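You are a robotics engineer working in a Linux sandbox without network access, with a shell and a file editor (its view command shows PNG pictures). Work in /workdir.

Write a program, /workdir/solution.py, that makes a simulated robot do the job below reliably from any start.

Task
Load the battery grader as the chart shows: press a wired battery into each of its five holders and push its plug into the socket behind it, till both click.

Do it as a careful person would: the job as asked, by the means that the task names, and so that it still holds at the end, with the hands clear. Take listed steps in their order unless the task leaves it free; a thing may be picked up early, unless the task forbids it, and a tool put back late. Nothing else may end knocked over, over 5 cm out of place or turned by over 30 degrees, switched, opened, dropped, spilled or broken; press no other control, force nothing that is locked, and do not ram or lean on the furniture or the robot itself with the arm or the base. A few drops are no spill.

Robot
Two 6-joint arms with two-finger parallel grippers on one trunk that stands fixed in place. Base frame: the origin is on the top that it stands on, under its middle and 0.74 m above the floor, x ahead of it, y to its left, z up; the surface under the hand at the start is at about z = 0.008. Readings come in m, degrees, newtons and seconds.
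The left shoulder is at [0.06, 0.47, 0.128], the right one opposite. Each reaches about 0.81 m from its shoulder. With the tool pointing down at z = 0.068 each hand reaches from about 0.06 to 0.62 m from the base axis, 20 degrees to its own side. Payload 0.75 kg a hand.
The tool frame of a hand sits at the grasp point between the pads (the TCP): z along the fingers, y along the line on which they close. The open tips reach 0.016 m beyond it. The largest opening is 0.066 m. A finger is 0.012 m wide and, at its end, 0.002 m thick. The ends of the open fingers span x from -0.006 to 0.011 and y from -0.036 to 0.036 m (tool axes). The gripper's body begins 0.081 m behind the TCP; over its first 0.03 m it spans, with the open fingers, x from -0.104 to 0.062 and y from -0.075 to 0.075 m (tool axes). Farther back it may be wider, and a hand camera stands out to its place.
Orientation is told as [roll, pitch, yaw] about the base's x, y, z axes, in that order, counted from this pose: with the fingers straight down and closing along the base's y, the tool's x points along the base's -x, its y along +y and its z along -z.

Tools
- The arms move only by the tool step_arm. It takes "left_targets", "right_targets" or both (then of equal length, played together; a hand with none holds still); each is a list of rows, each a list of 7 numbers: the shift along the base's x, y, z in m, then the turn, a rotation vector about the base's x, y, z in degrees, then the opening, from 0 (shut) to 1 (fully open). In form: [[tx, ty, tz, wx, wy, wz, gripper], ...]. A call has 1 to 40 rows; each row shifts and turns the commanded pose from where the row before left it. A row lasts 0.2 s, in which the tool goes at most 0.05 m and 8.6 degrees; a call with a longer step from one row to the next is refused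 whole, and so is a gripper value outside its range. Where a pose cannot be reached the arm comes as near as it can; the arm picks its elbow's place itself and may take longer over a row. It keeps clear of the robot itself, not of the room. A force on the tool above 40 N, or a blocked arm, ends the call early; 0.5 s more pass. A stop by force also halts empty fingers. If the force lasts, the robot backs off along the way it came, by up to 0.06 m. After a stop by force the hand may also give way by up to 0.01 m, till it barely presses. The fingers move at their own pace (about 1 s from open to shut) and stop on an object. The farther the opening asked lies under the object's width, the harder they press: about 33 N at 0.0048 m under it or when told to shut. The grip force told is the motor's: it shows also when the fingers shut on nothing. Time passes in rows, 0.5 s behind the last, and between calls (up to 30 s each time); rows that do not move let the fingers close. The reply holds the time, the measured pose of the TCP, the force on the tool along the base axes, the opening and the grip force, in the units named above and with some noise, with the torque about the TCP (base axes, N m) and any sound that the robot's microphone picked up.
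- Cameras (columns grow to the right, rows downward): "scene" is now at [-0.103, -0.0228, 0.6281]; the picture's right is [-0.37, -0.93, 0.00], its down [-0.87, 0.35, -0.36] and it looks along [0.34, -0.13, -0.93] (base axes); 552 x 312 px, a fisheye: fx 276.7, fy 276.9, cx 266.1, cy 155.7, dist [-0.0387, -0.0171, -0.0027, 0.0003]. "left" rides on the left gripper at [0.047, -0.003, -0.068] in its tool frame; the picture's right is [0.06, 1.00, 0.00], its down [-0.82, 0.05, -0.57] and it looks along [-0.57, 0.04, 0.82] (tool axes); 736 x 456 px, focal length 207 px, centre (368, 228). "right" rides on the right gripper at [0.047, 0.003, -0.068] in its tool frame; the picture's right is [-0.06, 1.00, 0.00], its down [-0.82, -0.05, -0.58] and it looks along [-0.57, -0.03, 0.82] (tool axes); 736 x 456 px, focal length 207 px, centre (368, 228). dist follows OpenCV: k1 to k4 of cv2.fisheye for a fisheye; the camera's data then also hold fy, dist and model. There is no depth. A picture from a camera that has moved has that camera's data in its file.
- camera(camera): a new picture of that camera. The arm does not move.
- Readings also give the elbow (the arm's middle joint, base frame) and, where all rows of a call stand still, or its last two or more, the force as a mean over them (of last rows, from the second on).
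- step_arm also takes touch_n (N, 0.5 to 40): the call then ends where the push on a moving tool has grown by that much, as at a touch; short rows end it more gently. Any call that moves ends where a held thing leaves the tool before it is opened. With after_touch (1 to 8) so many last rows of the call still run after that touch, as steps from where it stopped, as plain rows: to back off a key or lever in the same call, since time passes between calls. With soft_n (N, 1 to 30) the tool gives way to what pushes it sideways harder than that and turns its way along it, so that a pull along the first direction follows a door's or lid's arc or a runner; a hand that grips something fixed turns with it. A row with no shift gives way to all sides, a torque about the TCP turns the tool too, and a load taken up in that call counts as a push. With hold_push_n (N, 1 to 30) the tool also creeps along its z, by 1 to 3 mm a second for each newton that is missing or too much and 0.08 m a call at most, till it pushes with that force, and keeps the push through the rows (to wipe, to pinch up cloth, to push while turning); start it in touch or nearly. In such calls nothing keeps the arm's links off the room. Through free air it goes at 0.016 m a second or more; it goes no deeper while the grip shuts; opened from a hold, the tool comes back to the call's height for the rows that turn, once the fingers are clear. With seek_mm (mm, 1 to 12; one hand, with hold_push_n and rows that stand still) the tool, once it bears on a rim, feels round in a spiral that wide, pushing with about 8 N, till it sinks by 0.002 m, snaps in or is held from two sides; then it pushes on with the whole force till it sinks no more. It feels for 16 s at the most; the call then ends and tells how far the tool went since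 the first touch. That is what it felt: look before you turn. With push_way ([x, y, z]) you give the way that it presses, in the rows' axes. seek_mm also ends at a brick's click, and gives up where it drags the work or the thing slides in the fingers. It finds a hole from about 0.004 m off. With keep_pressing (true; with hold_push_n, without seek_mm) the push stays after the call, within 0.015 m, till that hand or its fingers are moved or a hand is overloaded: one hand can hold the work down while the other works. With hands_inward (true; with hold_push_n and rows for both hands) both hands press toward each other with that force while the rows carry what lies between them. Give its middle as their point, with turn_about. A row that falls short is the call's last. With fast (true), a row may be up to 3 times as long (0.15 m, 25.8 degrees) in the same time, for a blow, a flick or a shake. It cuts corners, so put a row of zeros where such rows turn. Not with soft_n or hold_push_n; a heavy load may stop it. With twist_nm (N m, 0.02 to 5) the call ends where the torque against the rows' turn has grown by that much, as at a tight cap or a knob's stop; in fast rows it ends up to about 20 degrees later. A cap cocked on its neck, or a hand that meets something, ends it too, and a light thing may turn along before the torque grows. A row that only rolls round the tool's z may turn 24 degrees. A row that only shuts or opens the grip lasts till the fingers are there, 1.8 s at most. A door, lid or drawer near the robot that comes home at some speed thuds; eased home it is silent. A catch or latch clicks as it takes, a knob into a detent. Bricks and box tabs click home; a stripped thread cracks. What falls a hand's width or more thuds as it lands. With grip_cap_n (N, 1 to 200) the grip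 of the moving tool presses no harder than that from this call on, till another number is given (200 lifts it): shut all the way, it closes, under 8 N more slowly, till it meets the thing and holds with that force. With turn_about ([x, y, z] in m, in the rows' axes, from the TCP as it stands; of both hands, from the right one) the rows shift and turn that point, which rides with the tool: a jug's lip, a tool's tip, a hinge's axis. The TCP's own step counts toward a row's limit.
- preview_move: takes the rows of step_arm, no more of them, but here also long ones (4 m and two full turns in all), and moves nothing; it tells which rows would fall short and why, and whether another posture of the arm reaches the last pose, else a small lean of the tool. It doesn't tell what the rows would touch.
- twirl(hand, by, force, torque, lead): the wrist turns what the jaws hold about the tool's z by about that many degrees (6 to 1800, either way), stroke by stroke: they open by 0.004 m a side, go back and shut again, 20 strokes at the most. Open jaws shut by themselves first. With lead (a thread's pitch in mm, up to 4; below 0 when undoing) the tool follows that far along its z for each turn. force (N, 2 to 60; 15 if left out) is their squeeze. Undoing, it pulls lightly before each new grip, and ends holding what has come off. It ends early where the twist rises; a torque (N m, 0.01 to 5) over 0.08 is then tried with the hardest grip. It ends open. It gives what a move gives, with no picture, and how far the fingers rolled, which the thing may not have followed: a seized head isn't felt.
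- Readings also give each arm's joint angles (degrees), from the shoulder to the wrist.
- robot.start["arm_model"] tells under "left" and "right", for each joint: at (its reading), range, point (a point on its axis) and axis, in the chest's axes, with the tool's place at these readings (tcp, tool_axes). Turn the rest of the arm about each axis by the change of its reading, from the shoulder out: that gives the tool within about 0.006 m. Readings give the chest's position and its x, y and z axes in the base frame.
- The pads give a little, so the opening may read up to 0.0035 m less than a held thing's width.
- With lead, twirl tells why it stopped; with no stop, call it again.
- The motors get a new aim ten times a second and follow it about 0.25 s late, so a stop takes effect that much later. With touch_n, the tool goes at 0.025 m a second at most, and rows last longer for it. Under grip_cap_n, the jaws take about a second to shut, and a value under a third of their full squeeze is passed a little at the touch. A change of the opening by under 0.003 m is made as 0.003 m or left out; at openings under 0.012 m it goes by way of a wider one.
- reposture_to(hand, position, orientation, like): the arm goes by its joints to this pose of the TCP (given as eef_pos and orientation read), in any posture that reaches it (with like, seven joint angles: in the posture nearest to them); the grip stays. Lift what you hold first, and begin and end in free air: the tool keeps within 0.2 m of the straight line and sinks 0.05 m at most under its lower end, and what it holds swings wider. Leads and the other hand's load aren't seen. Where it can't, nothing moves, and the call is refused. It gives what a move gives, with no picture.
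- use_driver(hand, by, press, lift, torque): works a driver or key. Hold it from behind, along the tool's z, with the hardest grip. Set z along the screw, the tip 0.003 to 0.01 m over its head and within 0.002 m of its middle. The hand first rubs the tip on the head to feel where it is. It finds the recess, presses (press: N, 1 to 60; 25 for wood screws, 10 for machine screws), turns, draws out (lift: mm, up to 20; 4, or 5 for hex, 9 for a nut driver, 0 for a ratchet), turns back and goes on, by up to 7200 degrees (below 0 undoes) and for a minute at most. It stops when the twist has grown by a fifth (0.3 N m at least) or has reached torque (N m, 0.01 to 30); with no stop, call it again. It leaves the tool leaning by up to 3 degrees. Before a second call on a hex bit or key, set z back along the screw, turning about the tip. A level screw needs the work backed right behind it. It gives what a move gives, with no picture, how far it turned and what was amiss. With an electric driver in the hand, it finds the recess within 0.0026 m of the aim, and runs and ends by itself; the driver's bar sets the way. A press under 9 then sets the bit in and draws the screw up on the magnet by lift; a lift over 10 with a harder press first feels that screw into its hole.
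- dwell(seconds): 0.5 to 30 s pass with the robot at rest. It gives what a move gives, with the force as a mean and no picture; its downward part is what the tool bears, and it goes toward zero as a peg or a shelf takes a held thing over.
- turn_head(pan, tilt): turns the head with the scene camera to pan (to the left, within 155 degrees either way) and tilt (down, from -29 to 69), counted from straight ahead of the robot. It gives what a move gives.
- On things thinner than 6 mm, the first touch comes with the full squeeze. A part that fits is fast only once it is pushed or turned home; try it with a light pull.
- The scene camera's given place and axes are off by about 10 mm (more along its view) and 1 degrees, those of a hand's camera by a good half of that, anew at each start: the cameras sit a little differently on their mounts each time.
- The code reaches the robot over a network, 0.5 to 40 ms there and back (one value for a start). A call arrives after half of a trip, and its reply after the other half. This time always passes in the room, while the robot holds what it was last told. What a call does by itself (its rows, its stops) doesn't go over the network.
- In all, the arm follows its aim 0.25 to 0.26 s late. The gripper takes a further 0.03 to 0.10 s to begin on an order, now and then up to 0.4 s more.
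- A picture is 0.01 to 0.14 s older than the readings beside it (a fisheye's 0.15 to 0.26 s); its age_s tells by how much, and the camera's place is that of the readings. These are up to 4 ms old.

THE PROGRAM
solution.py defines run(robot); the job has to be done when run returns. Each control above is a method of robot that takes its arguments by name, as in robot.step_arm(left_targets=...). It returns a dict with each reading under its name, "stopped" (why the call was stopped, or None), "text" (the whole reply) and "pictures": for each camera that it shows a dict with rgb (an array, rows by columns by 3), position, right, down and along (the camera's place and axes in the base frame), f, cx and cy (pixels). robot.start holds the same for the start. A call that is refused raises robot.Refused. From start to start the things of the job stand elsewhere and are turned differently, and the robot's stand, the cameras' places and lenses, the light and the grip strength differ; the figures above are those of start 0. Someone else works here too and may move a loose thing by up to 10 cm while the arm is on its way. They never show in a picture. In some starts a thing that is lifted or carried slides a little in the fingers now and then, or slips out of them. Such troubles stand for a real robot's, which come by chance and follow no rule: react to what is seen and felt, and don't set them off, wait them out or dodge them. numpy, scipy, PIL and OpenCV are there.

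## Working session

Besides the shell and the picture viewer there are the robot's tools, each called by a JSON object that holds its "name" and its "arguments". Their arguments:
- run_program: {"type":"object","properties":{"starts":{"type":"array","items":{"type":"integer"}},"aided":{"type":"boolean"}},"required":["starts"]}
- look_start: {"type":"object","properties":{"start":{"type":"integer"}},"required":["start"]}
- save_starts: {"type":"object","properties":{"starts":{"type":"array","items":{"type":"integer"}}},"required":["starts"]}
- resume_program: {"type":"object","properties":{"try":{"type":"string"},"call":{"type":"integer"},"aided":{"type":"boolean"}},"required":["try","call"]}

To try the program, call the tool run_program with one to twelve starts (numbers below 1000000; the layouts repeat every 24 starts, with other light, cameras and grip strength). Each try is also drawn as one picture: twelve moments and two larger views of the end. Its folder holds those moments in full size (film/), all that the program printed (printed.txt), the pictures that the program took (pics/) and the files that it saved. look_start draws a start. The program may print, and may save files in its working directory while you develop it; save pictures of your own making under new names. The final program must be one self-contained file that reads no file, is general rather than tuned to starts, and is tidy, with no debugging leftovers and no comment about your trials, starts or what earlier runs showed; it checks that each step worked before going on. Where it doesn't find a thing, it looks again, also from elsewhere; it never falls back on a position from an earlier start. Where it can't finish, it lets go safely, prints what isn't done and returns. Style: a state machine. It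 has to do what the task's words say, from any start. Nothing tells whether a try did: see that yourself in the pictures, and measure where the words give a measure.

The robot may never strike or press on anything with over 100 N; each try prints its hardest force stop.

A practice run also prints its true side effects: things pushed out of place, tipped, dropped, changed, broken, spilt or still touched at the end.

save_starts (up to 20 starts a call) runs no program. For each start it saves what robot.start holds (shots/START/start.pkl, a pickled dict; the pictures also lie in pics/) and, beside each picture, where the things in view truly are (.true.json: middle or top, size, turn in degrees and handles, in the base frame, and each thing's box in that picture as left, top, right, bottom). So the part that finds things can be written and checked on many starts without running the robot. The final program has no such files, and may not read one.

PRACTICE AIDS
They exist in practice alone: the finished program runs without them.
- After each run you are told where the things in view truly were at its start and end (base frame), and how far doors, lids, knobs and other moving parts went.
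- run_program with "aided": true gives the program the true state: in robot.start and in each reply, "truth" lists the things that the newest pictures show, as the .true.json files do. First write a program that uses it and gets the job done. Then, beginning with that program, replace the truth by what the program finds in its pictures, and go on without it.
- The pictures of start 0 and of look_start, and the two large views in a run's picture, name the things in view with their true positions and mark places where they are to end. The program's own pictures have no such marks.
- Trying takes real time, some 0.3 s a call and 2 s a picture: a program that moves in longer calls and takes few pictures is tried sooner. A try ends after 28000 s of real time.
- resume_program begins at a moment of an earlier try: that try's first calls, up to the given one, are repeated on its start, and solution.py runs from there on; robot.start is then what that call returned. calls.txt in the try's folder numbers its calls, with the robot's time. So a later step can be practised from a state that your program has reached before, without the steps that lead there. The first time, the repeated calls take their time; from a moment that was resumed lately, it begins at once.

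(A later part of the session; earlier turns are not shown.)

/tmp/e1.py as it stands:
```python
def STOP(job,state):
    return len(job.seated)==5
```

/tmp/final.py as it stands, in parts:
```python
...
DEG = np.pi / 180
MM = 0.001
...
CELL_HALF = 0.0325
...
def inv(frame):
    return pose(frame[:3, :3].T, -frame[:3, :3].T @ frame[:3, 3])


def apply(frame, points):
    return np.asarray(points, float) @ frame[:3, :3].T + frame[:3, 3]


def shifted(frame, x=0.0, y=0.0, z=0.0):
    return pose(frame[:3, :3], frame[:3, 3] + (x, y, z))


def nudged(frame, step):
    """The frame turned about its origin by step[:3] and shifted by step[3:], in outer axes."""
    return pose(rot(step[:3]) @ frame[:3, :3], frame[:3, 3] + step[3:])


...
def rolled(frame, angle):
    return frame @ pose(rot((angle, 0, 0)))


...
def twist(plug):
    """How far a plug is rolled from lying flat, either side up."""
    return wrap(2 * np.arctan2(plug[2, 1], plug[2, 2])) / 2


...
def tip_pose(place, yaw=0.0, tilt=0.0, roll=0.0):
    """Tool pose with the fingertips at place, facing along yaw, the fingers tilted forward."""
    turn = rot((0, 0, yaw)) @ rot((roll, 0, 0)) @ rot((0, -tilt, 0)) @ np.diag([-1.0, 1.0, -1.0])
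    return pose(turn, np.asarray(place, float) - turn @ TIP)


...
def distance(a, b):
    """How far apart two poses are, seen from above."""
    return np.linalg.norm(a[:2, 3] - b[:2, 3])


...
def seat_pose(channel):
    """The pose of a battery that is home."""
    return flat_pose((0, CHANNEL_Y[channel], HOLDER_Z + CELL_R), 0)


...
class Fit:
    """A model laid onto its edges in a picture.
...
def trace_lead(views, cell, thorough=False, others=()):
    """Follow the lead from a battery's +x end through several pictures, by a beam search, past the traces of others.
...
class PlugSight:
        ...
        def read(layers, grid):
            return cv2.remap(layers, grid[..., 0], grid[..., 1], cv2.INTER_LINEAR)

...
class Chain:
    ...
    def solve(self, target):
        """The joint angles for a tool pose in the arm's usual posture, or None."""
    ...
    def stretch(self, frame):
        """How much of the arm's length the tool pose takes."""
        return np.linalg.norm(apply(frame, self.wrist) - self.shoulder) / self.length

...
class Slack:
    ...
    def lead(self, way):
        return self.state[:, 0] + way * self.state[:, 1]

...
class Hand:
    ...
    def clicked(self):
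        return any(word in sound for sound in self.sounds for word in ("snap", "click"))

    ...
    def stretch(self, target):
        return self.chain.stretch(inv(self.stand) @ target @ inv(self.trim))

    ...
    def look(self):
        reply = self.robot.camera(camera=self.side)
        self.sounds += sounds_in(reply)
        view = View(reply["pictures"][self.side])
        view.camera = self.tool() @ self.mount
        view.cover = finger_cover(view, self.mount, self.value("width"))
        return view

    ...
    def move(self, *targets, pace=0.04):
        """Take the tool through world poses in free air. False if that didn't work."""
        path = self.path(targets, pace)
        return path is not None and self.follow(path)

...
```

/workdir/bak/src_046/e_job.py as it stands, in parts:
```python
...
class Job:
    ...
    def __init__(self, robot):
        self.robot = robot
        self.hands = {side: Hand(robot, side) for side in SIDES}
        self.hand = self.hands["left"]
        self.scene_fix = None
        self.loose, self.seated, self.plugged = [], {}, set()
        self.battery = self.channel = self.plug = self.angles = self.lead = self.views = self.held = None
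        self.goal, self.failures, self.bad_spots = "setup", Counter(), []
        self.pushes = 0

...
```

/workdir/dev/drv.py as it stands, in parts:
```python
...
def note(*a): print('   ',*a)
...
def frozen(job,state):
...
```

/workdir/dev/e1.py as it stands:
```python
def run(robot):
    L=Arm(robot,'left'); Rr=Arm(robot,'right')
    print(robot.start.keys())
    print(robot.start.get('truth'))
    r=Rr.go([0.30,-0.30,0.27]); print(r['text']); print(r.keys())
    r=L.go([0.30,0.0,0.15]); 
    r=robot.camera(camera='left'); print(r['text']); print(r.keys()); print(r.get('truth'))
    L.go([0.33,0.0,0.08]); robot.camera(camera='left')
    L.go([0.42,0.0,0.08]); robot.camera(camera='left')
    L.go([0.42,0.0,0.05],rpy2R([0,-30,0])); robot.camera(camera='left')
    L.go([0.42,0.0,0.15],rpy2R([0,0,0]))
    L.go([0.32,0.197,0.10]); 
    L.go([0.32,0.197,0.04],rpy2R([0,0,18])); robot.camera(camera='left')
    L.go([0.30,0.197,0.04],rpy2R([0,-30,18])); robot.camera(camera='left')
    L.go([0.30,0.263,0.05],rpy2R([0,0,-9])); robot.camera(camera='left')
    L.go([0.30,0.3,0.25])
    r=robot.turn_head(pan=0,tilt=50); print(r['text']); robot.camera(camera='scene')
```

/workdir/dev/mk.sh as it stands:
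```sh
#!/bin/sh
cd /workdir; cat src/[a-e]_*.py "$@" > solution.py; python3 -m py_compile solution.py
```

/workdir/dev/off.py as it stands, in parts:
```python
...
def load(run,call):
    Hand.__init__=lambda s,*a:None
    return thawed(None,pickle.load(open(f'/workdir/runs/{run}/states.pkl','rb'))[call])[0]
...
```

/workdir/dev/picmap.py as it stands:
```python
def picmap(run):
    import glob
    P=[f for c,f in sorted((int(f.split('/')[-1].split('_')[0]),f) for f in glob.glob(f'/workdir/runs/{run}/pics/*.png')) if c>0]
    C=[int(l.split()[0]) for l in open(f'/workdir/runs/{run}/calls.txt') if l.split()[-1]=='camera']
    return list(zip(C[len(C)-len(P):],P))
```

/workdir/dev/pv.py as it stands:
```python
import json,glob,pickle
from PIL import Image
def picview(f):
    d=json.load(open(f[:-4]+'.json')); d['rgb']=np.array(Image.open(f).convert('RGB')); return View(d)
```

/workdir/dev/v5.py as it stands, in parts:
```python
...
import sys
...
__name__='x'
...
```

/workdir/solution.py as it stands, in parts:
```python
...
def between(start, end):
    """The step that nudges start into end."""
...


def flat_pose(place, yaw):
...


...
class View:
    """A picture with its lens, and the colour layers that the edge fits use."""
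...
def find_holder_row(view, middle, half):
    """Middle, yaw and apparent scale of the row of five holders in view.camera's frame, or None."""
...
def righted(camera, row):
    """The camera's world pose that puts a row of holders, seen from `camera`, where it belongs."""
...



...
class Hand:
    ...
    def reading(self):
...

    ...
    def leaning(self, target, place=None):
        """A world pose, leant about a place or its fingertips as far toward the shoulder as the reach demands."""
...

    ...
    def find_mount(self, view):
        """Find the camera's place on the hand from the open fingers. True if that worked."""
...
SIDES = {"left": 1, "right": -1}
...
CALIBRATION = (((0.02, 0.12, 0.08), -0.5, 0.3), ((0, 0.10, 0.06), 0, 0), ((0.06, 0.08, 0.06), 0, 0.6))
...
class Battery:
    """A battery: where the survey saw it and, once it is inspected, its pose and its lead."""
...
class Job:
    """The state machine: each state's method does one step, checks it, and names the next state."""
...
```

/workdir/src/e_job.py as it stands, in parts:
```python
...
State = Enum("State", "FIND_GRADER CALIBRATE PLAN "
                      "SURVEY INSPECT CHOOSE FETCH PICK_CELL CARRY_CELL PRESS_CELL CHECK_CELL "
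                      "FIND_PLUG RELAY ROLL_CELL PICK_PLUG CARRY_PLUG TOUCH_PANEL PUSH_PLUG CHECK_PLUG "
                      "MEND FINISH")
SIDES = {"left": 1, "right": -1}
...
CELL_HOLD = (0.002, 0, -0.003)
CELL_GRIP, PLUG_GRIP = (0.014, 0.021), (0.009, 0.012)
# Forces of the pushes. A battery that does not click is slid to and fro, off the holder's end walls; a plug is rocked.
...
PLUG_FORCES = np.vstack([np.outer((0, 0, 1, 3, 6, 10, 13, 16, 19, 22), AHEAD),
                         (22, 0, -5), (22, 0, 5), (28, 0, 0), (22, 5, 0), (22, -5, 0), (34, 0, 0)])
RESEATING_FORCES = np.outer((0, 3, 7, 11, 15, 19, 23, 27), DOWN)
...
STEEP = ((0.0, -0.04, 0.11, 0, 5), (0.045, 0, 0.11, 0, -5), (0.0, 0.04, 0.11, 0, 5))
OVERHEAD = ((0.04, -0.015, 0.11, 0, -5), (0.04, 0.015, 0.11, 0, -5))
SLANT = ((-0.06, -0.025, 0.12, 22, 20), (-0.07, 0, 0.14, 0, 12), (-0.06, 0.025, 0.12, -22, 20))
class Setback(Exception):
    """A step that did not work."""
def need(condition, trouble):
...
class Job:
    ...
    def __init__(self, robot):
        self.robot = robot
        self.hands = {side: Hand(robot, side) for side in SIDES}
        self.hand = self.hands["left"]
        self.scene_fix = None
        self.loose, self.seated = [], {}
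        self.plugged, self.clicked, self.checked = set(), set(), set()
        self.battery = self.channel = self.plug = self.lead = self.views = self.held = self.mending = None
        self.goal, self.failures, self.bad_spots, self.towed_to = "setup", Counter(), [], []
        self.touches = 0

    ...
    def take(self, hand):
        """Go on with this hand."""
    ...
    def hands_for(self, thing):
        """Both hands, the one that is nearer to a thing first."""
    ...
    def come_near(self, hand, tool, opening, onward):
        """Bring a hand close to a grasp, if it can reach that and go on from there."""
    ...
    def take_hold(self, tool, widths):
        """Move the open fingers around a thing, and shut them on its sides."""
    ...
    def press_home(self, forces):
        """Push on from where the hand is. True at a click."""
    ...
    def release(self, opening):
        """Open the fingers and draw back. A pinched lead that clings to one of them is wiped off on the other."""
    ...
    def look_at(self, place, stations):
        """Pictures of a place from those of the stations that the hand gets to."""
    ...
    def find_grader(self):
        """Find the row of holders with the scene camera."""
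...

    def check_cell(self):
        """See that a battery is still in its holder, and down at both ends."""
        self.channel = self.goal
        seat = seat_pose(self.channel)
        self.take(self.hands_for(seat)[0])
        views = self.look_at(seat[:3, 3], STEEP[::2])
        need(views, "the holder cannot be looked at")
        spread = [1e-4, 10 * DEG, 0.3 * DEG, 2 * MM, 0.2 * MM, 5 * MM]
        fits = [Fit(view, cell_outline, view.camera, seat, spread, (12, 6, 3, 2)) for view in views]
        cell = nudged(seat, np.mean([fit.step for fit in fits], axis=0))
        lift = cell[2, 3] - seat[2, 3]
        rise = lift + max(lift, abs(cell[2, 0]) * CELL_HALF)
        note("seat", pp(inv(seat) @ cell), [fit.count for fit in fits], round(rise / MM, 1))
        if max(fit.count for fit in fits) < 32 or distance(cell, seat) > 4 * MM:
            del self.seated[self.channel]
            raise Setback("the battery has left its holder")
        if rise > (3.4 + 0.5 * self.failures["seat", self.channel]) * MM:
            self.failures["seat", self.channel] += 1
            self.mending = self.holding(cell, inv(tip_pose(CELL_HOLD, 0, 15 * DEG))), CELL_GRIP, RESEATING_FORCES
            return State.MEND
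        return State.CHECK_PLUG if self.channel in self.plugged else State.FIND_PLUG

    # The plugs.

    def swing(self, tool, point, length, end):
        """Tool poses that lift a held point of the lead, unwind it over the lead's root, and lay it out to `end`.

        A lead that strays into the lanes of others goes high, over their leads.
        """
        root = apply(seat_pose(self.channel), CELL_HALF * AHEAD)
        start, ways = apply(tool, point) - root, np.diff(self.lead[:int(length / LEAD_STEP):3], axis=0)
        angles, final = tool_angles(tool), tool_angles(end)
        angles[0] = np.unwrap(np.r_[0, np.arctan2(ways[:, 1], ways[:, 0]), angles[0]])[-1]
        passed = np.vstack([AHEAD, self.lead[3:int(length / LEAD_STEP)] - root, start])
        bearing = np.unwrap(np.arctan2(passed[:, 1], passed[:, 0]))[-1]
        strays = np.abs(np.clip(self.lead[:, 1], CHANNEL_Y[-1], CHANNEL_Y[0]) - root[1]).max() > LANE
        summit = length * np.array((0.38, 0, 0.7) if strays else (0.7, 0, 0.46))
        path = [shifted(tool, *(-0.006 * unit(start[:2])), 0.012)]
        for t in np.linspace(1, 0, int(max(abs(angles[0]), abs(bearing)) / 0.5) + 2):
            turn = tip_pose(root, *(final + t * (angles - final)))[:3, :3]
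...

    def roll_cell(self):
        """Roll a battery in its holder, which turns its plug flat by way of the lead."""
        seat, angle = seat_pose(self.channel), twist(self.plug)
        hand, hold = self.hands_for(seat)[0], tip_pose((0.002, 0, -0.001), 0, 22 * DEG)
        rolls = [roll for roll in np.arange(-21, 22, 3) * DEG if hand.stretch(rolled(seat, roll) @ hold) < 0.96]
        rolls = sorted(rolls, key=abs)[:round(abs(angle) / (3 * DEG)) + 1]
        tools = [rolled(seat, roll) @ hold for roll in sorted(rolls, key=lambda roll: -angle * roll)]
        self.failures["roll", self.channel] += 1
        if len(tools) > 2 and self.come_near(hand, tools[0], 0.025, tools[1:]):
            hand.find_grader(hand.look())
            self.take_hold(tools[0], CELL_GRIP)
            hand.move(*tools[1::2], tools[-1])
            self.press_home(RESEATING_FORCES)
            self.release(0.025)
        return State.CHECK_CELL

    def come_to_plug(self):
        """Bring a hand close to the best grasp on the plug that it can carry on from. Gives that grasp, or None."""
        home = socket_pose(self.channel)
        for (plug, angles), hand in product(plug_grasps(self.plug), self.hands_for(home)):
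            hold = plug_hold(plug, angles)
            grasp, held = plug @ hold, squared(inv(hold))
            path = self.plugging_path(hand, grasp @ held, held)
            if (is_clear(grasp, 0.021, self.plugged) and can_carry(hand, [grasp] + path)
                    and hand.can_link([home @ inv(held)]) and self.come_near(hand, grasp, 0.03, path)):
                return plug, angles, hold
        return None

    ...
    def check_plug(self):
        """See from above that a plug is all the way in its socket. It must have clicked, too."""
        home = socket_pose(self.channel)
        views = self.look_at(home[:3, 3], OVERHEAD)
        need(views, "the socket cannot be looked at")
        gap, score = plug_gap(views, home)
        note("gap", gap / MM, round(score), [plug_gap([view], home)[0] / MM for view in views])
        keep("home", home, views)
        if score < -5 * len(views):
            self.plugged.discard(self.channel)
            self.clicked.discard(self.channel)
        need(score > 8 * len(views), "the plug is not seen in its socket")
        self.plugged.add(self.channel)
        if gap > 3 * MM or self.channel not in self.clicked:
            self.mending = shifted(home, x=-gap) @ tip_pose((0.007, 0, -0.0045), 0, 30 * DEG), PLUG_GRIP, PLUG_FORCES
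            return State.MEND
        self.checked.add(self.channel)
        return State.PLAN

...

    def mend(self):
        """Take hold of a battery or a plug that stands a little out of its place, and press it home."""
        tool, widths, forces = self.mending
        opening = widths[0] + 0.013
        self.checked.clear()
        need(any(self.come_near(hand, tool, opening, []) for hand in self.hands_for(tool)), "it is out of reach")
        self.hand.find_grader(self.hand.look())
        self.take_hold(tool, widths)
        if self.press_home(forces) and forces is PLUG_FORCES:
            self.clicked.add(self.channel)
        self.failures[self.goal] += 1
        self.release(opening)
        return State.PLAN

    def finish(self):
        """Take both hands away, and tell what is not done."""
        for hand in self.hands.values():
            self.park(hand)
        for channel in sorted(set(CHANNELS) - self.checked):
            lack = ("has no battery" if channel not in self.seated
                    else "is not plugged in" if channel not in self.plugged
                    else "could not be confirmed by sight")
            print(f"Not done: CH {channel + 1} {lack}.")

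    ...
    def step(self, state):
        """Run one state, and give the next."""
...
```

```bash
cd /workdir; python3 - <<'E'
s=open('src/e_job.py').read()
def cut(a,b,new):
    global s
    i=s.index(a); j=s.index(b,i); s=s[:i]+new+s[j:]
def rep(a,b):
    global s
    assert s.count(a)==1,a; s=s.replace(a,b)
rep('"MEND FINISH")','"RESEAT_CELL RESEAT_PLUG FINISH")')
rep(' = self.held = self.mending = None',' = self.held = None')
rep('OVERHEAD = (','SIDELONG = ((0, -0.1, 0.11, 0, 5), (0, 0.1, 0.11, 0, 5))\nOVERHEAD = (')
rep('CELL_GRIP, PLUG_GRIP =','SEAT_TOLERANCE = np.array([2.3, 1.5]) * MM  # in the height of a battery\'s free end and of its lead\'s end\nCELL_GRIP, PLUG_GRIP =')
cut('    def check_cell(self):','    # The plugs.','''    def check_cell(self):
        """See from both sides that a battery is still in its holder, and down at both ends.

        It has some leeway until its plug is in, since it may still have to be rolled.
        """
        self.channel = self.goal
        seat = seat_pose(self.channel)
        self.take(self.hands_for(seat)[0])
        self.views = self.look_at(seat[:3, 3], SIDELONG)
        need(self.views, "the holder cannot be looked at")
        spread = [1e-4, 10 * DEG, 0.3 * DEG, 2 * MM, 0.2 * MM, 5 * MM]
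        fits = [Fit(view, cell_outline, view.camera, seat, spread, (12, 6, 3, 2)) for view in self.views]
        information = sum(fit.information for fit in fits)
        cell = nudged(seat, np.linalg.solve(information, sum(fit.information @ fit.step for fit in fits)))
        rises = cell[2, 3] - seat[2, 3] + cell[2, 0] * np.array([-CELL_HALF, CELL_HALF])
        note("seat", self.channel, (rises / MM).round(1), [(fit.count, round(view.camera[1, 3] - seat[1, 3], 3), (fit.step[5] / MM + fit.step[1] * np.array([32.5, -32.5])).round(1).tolist()) for fit, view in zip(fits, self.views)])
        if max(fit.count for fit in fits) < 26 or distance(cell, seat) > 4 * MM:
            del self.seated[self.channel]
            raise Setback("the battery has left its holder")
        if np.any(rises > SEAT_TOLERANCE + 2 * MM * (self.channel not in self.plugged)):
            return State.RESEAT_CELL
        return State.CHECK_PLUG if self.channel in self.plugged else State.FIND_PLUG

    def roll_and_press(self, angle):
        """Roll a battery in its holder by an angle, or as far as one stroke reaches, and press it down."""
        seat = seat_pose(self.channel)
        hand, hold = self.hands_for(seat)[0], tip_pose((0.002, 0, -0.001), 0, 22 * DEG)
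        rolls = [roll for roll in np.arange(-21, 22, 3) * DEG if hand.stretch(rolled(seat, roll) @ hold) < 0.96]
        rolls = sorted(rolls, key=abs)[:round(abs(angle) / (3 * DEG)) + 1]
        tools = [rolled(seat, roll) @ hold for roll in sorted(rolls, key=lambda roll: angle * roll)]
        note("roll", round(angle / DEG), len(tools))
        if tools and self.come_near(hand, tools[0], 0.025, tools[1:]):
            hand.find_grader(hand.look())
            self.take_hold(tools[0], CELL_GRIP)
            hand.move(*tools[1::2], tools[-1])
            self.press_home(RESEATING_FORCES)
            self.release(0.025)

''')
cut('    def roll_cell(self):','    def come_to_plug','''    def roll_cell(self):
        """Roll a battery in its holder, which turns its plug flat by way of the lead."""
        self.failures["roll", self.channel] += 1
        self.roll_and_press(-twist(self.plug))
        return State.CHECK_CELL

''')
cut('            self.mending = shifted(home','        self.checked.add','''            self.plug = shifted(home, x=-gap)
            return State.RESEAT_PLUG
''')
cut('    def mend(self):','    def finish','''    def reseat_cell(self):
        """Press home a battery that stands proud. It is rolled so that a bent lead points up, off the holder's wall."""
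        seat = seat_pose(self.channel)
        _, aside, up = apply(inv(seat), trace_lead(self.views, seat)[0][0][3])
        note("root", round(aside / MM, 1), round(up / MM, 1))
        self.checked.clear()
        self.roll_and_press(np.arctan2(aside, max(up, 0) + 0.006))
        self.failures[self.goal] += 1
        return State.PLAN

    def reseat_plug(self):
        """Take hold of a plug that stands a little out of its socket, and push it home."""
        tool = self.plug @ tip_pose((0.007, 0, -0.0045), 0, 30 * DEG)
        self.checked.clear()
        need(any(self.come_near(hand, tool, 0.022, []) for hand in self.hands_for(tool)), "the plug is out of reach")
        self.hand.find_grader(self.hand.look())
        self.take_hold(tool, PLUG_GRIP)
        if self.press_home(PLUG_FORCES):
            self.clicked.add(self.channel)
        self.failures[self.goal] += 1
        self.release(0.022)
        return State.PLAN

''')
open('src/e_job.py','w').write(s)
E
python3 dev/final.py /tmp/v5.py | tail -4; cat dev/x_dev.py | head -60; tail -2 runs/095_start240088/calls.txt runs/095_start360021/calls.txt 2>/dev/null || tail -n2 runs/095_start240088/calls.txt runs/095_start360021/calls.txt
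```

```text
once: ['calibrate', 'carry_cell', 'carry_plug', 'check_cell', 'check_plug', 'choose', 'fetch', 'find_plug', 'finish', 'inspect', 'pick_cell', 'pick_plug', 'press_cell', 'push_plug', 'relay', 'reseat_cell', 'reseat_plug', 'roll_cell', 'touch_panel']
undefined: set()
attributes never read: set()
2097 lines; over 120: 0 over 130: 0 max 120
import pickle,traceback,base64,zlib,time
np.set_printoptions(suppress=True,precision=4,linewidth=170)
class Logged:
    """dev: counts every call"""
    def __init__(s,robot,n=0): s.r=robot; s.start=robot.start; s.Refused=robot.Refused; s.n=n; s.last=robot.start; s.truth={}
    def __getattr__(s,name):
        f=getattr(s.r,name)
        def call(**k):
            out=f(**k); s.n+=1; s.last=out
            if name=='preview_move' and 'every row' not in out['text']: print('   preview',out['text'][:150])
            if name=='step_arm' and (out['stopped'] or 'out of reach' in out['text'] or 'heard' in out['text']):
                print('   [%d]'%s.n,[l[:160] for l in out['text'].split('\n') if l.startswith(('heard','stopped')) or 'out of reach' in l])
            return out
        return call
def show(h,tag=''):
    T=h.tool(); print('  ',tag,h.side,'tip',(h.tip()/MM).round(1),'rot',(rotvec(T[:3,:3]@np.diag([-1.,1,-1]))/DEG).round(1),'F',h.force().round(1),'w',h.value('width'),'g',h.value('grasp_force'),'n',h.robot.n)
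def pp(P): return '%s %s'%((P[:3,3]/MM).round(1),Rotation.from_matrix(P[:3,:3]).as_euler('ZYX',degrees=True).round(1))
def truth(h,name):
    return [dict(t,w=apply(h.stand,t['centre'])) for t in h.robot.last.get('truth',[]) if name in t['name']]
def packed(v,h): return dict(camera=v.camera,jpg=cv2.imencode('.jpg',v.rgb.astype(np.uint8),[1,98,cv2.IMWRITE_JPEG_SAMPLING_FACTOR,cv2.IMWRITE_JPEG_SAMPLING_FACTOR_444])[1].tobytes(),focal=v.focal,centre=v.centre,tool=h.tool(),width=h.value('width'),mount=h.mount,side=h.side,stand=h.stand,n=h.robot.n,truth=h.robot.last.get('truth'))
def near_truth(h,name,p):
    T=[t for t in truth(h,name) if np.linalg.norm(t['w']-p)<0.03]
    return min(T,key=lambda t:np.linalg.norm(t['w']-p)) if T else None
def trail(h,target,point,way,force):
    p=apply(h.tool(),point); out='%d:(%.1f %.1f %.1f|%.0f)'%(force@way,*((p-apply(target,point))/MM),-h.force()@way)
    t=near_truth(h,'wired battery',p) if way[2] else None
    return out+('[%.1f %.1f %.1f]'%tuple((t['w']-apply(target,point))/MM) if t else '')
==> runs/095_start240088/calls.txt <==
960 1005.2 s step_arm
961 1008.0 s step_arm

==> runs/095_start360021/calls.txt <==
1062 1105.8 s step_arm
1063 1108.5 s step_arm
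```

```bash
cd /workdir; cat > dev/endres.py <<'E'
# usage: endres.py RUN START channels : a dev build that checks these channels again at the end of a run
import sys; run_,n_,chs=sys.argv[1],sys.argv[2],eval(sys.argv[3])
exec(open('/workdir/dev/off.py').read()); exec(open('/workdir/dev/pv.py').read())
class R: pass
r=R(); r.start=pickle.load(open(f'/workdir/shots/{n_}/start.pkl','rb')); job=Job(r)
s=picview(picmap(run_)[0][1]); s.camera=s.told; row=find_holder_row(s,(0.28,0),(0.3,0.4)); job.scene_fix=righted(s.told,row)@inv(s.told)
for h in job.hands.values():
    h.stand=inv(flat_pose((*row[0],0),row[1])); assert h.find_mount(View(r.start['pictures'][h.side]))
job.seated={c:Battery(seat_pose(c),'left') for c in range(5)}; job.plugged=set(range(5)); job.clicked=set(range(5)); job.checked=set(range(5))-set(chs)
open('/tmp/e1.py','w').write('RESUME=(0,%r)\n'%base64.b64encode(zlib.compress(frozen(job,State.CALIBRATE)))+'''
def calibrate(self):
    rng=np.random.default_rng(0)
    for hand in self.hands.values(): hand.reply=self.robot.start; hand.command=hand.reading()
    for hand in self.hands.values():
        side=SIDES[hand.side]; self.take(hand); hand.move(hand.leaning(tip_pose((0,side*0.1,0.16)),(0,0,0))); v=hand.look(); best=(0,None)
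        for k in range(600):
            g=nudged(v.camera,rng.normal(size=6)*np.r_[[3*DEG]*3,[0.008]*3]); f=Fit(v,grader_outline,g,np.eye(4),np.r_[[4*DEG]*3,[12*MM]*3],(14,8,5,3,2),g[:3,3])
            if f.count>best[0]: best=f.count,inv(f.pose)@g
        note(best[0],between(v.camera,best[1])); hand.find_grader(v,best[1],(8,5,3,2))
        for place,yaw,tilt in CALIBRATION:
            if hand.move(hand.leaning(tip_pose(np.multiply(place,(1,side,1)),side*yaw,tilt))): hand.find_grader(hand.look(),reaches=(12,6,3,2))
    return State.PLAN
Job.calibrate=calibrate
def STOP(job,state): return state is State.PLAN and sum(job.failures[c] for c in range(5))>3
''')
os.system('sh /workdir/dev/mk.sh dev/x_dev.py dev/drv.py /tmp/e1.py')
E
python3 dev/endres.py 095_start240088 240088 "[0]"; wc solution.py
```

```text
  2208  13637 118073 solution.py
```

{"name": "resume_program", "arguments": {"try": "095_start240088", "call": 961}}

```text
start 240088: the program ran to its end; ended at 1141 s after 121 calls; force stops 1, the hardest at 40 N; side effects: none; picture: runs/096_start240088/film.png
truly, at the start (base frame, m): red battery lead middle [0.248, 0.295, 0.003]; wired battery middle [0.153, 0.265, 0.009], turned -76.0 degrees; white lead plug middle [0.327, 0.308, 0.004], turned -76.0 degrees; red battery lead middle [0.454, 0.193, 0.003]; wired battery middle [0.372, 0.251, 0.009], turned -120.0 degrees; white lead plug middle [0.527, 0.161, 0.004], turned -120.0 degrees; red battery lead middle [0.283, 0.21, 0.006]; wired battery middle [0.235, 0.209, 0.009], turned 10.0 degrees; white lead plug middle [0.35, 0.161, 0.004], turned -116.0 degrees; red battery lead middle [0.331, -0.328, 0.003]; wired battery middle [0.231, -0.318, 0.009], turned -91.0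 degrees; white lead plug middle [0.411, -0.32, 0.004], turned -91.0 degrees; red battery lead middle [0.332, -0.438, 0.003]; wired battery middle [0.232, -0.445, 0.009], turned -91.0 degrees; white lead plug middle [0.412, -0.449, 0.004], turned -91.0 degrees; loading chart middle [0.653, -0.1, 0.133], turned -90.0 degrees
truly, at the end (base frame, m): red battery lead middle [0.401, 0.002, 0.021]; wired battery middle [0.33, -0.014, 0.021], turned -90.0 degrees; white lead plug middle [0.45, -0.014, 0.034], turned -90.0 degrees; red battery lead middle [0.407, -0.094, 0.021]; wired battery middle [0.331, -0.08, 0.021], turned -90.0 degrees; white lead plug middle [0.45, -0.08, 0.034], turned -90.0 degrees; red battery lead middle [0.392, 0.055, 0.034]; wired battery middle [0.33, 0.052, 0.022], turned -90.0 degrees; white lead plug middle [0.45, 0.052, 0.034], turned -90.0 degrees; red battery lead middle [0.401, -0.164, 0.022]; wired battery middle [0.329, -0.146, 0.021], turned -90.0 degrees; white lead plug middle [0.45, -0.146, 0.034], turned -91.0 degrees; red battery lead middle [0.404, -0.197, 0.021]; wired battery middle [0.329, -0.212, 0.021], turned -90.0 degrees; white lead plug middle [0.45, -0.212, 0.034], turned -90.0 degrees
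seated [0, 1, 2, 3, 4] plugged {0, 1, 2, 3, 4} MB 140
```

```bash
cd /workdir; cut -c1-260 runs/096_start240088/log.txt; python3 dev/endres.py 095_start360021 360021 "[2]"
```

```text
CALIBRATE 0 left None
    98 [ 0.0097  0.0237 -0.0278 -0.0017  0.0053  0.0017]
    105 [ 0.0301 -0.0145 -0.0515 -0.0057  0.0067  0.0002]
PLAN 18 right None
CHECK_CELL 18 right None
    seat 0 [1.  2.7] [(43, np.float64(-0.081), [0.8, 2.6]), (40, np.float64(0.099), [0.8, 2.6])]
RESEAT_CELL 26 left 0
    root -14.0 -4.9
    roll -67 15
    0:(-0.1 -0.0 5.0|1) 3:(-0.1 -0.0 4.9|9) 7:(-0.1 0.0 4.9|11) 11:(-0.1 0.0 4.9|14) 15:(-0.2 0.0 4.8|17) 19:(-0.2 -0.0 4.8|23) 23:(-0.3 -0.0 4.8|30) 27:(-0.4 -0.1 4.8|30)
PLAN 48 left 0
CHECK_CELL 48 left 0
    seat 0 [1.4 0.9] [(53, np.float64(-0.078), [0.8, 0.7]), (45, np.float64(0.097), [1.5, 0.7])]
CHECK_PLUG 55 left 0
    gap 1.5 66 [np.float64(1.5), np.float64(1.5)]
PLAN 62 left 0
CHECK_CELL 62 left 0
    seat 1 [1.2 0.5] [(46, np.float64(-0.091), [1.1, 0.3]), (51, np.float64(0.067), [0.9, 0.3])]
CHECK_PLUG 70 right 1
    gap 2.5 64 [np.float64(2.5), np.float64(2.0)]
PLAN 77 right 1
CHECK_CELL 77 right 1
    seat 2 [1.4 0.7] [(49, np.float64(-0.093), [0.9, 0.5]), (44, np.float64(0.099), [1.3, 0.4])]
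CHECK_PLUG 84 right 2
    gap 1.5 73 [np.float64(1.5), np.float64(2.5)]
PLAN 91 right 2
CHECK_CELL 91 right 2
    seat 3 [1.2 0.6] [(52, np.float64(-0.089), [0.7, 0.3]), (53, np.float64(0.105), [1.1, 0.4])]
CHECK_PLUG 98 right 3
    gap 1.0 74 [np.float64(1.0), np.float64(1.5)]
PLAN 105 right 3
CHECK_CELL 105 right 3
    seat 4 [1.2 0.7] [(48, np.float64(-0.093), [0.7, 0.6]), (49, np.float64(0.106), [1.1, 0.3])]
CHECK_PLUG 112 right 4
    gap -0.5 92 [np.float64(0.0), np.float64(-0.5)]
PLAN 119 right 4
FINISH 119 right 4
```

{"name": "resume_program", "arguments": {"try": "095_start360021", "call": 1063}}

```text
start 360021: the program ran to its end; ended at 1241 s after 117 calls; force stops 0; side effects: none; picture: runs/097_start360021/film.png
truly, at the start (base frame, m): red battery lead middle [0.039, 0.303, 0.003]; wired battery middle [-0.055, 0.268, 0.009], turned -74.0 degrees; white lead plug middle [0.117, 0.318, 0.004], turned -74.0 degrees; wired battery middle [0.02, 0.347, 0.009], turned -107.0 degrees; wired battery middle [-0.017, 0.163, 0.009], turned -72.0 degrees; wired battery middle [-0.02, -0.171, 0.009], turned -114.0 degrees; white lead plug middle [0.145, -0.243, 0.004], turned -114.0 degrees; wired battery middle [0.027, -0.26, 0.009], turned -88.0 degrees; white lead plug middle [0.206, -0.255, 0.004], turned -88.0 degrees; loading chart middle [0.453, -0.012, 0.133], turned -90.0 degrees
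truly, at the end (base frame, m): red battery lead middle [0.203, 0.119, 0.019]; wired battery middle [0.131, 0.102, 0.021], turned -90.0 degrees; white lead plug middle [0.25, 0.102, 0.034], turned -90.0 degrees; red battery lead middle [0.206, 0.021, 0.021]; wired battery middle [0.13, 0.036, 0.021], turned -90.0 degrees; white lead plug middle [0.25, 0.036, 0.034], turned -90.0 degrees; red battery lead middle [0.199, -0.017, 0.025]; wired battery middle [0.131, -0.03, 0.021], turned -90.0 degrees; white lead plug middle [0.25, -0.03, 0.034], turned -90.0 degrees; red battery lead middle [0.201, -0.114, 0.021]; wired battery middle [0.13, -0.096, 0.021], turned -90.0 degrees; white lead plug middle [0.25, -0.096, 0.034], turned -90.0 degrees; red battery lead middle [0.202, -0.178, 0.021]; wired battery middle [0.131, -0.162, 0.021], turned -90.0 degrees; white lead plug middle [0.25, -0.162, 0.034], turned -90.0 degrees; lanyard box middle [0.5, 0.71, 0.038], turned -92.0 degrees
seated [0, 1, 2, 3, 4] plugged {0, 1, 2, 3, 4} MB 141
```

```bash
cd /workdir; grep -E "seat|root|roll|gap" runs/097_start360021/log.txt | sed 's/np.float64//g' | cut -c1-200; sed -n '/^def plug_gap/,/^$/p' src/b_xplug.py; sed -n '/^def plug_gap/,$p' src/b_xplug.py | tail -n +2 | head -30
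```

```text
    seat 2 [1.1 2.1] [(44, (-0.096), [0.8, 1.9]), (45, (0.09), [1.0, 1.7])]
    root -0.2 7.0
    roll -1 1
    seat 0 [1.5 0.6] [(43, (-0.106), [1.1, 0.5]), (47, (0.084), [1.5, -0.0])]
    gap 0.5 88 [(0.5), (0.5)]
    seat 1 [1.3 0.4] [(42, (-0.111), [1.0, 0.1]), (47, (0.095), [1.1, 0.2])]
    gap 1.0 76 [(1.0), (1.5)]
    seat 2 [1.  0.4] [(44, (-0.108), [0.9, 0.2]), (44, (0.093), [0.9, 0.3])]
    gap 0.5 81 [(0.0), (1.0)]
    seat 3 [1.2 0.3] [(46, (-0.095), [0.8, 0.0]), (44, (0.099), [1.0, -0.1])]
    gap 0.5 76 [(0.5), (1.0)]
    seat 4 [1.1 0.3] [(44, (-0.098), [0.8, 0.1]), (43, (0.101), [1.0, 0.1])]
    gap 0.5 79 [(0.0), (0.5)]
def plug_gap(views, home):
    """How far a plug stands out of its socket, and its score."""
    gaps = np.arange(-3, 10, 0.5) * MM
    places = apply(home, np.array(list(product(-gaps, (-0.6 * MM, 0, 0.6 * MM), (0,)))))
    turns = np.tile(home[:3, :3], (len(places), 1, 1))
    front = PLUG_NOSE[0, 0] + MM / 10
    scores = sum(PlugSight(view, 1).scores(turns, places, front).reshape(-1, 3).max(axis=1) for view in views)
    return gaps[np.argmax(scores)], scores.max()

    """How far a plug stands out of its socket, and its score."""
    gaps = np.arange(-3, 10, 0.5) * MM
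    places = apply(home, np.array(list(product(-gaps, (-0.6 * MM, 0, 0.6 * MM), (0,)))))
    turns = np.tile(home[:3, :3], (len(places), 1, 1))
    front = PLUG_NOSE[0, 0] + MM / 10
    scores = sum(PlugSight(view, 1).scores(turns, places, front).reshape(-1, 3).max(axis=1) for view in views)
    return gaps[np.argmax(scores)], scores.max()


def held_plug_outline(eye):
    """The edges of a held plug, seen from behind: its front before a socket, its rear, and the lead's root."""
    (long, wide, high), front = PLUG_BODY[1], PLUG_NOSE[1]
    if not unhidden(front[None] * (1, 0, 1), eye[None]).all():
        front = np.array([long, front[1], high])
    tip = front * (1, -0.75, 1), front * (1, 0.75, 1), DOWN
    segments = [(*tip, SHADED_YELLOW, 14), (*tip, DARK, 8),
                (ROOT_CORNER * (1, -0.64, 1), ROOT_CORNER * (1, 0.64, 1), -DOWN, DARK, 6)]
    for side in (1, -1):
        segments += [((long, side * 0.83 * wide, high), (long, side * 0.89 * wide, high), DOWN, SHADED_YELLOW, 2),
                     ((0, side * wide, -0.4 * high), (0, side * wide, 0.8 * high), (0, side, 0), WHITE, 5),
                     ((0, -0.75 * wide, high), (0, 0.75 * wide, high), side * DOWN, DARK, 5),
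                     (ROOT_CORNER * (1, side, -0.4), ROOT_CORNER * (1, side, -2), (0, side, 0), DARK, 3)]
    return sampled(segments)


def fit_held_plug(view, mount, guess):
    """The fit of a held plug that finds the most edges and strays least from a guess in the tool frame."""
    def score(fit):
        return fit.count - np.linalg.norm(between(guess, fit.pose).reshape(2, 3), axis=1) @ (0.15 / DEG, 0.5 / MM)
```

```bash
cd /workdir; python3 dev/final.py | tail -3; cp solution.py bak/final_v5.py; python3 -m py_compile solution.py; grep -nE "note\(|keep\(|TRAIL|open\(|pickle|truth" solution.py
```

```text
undefined: set()
attributes never read: set()
2097 lines; over 120: 0 over 130: 0 max 120
```

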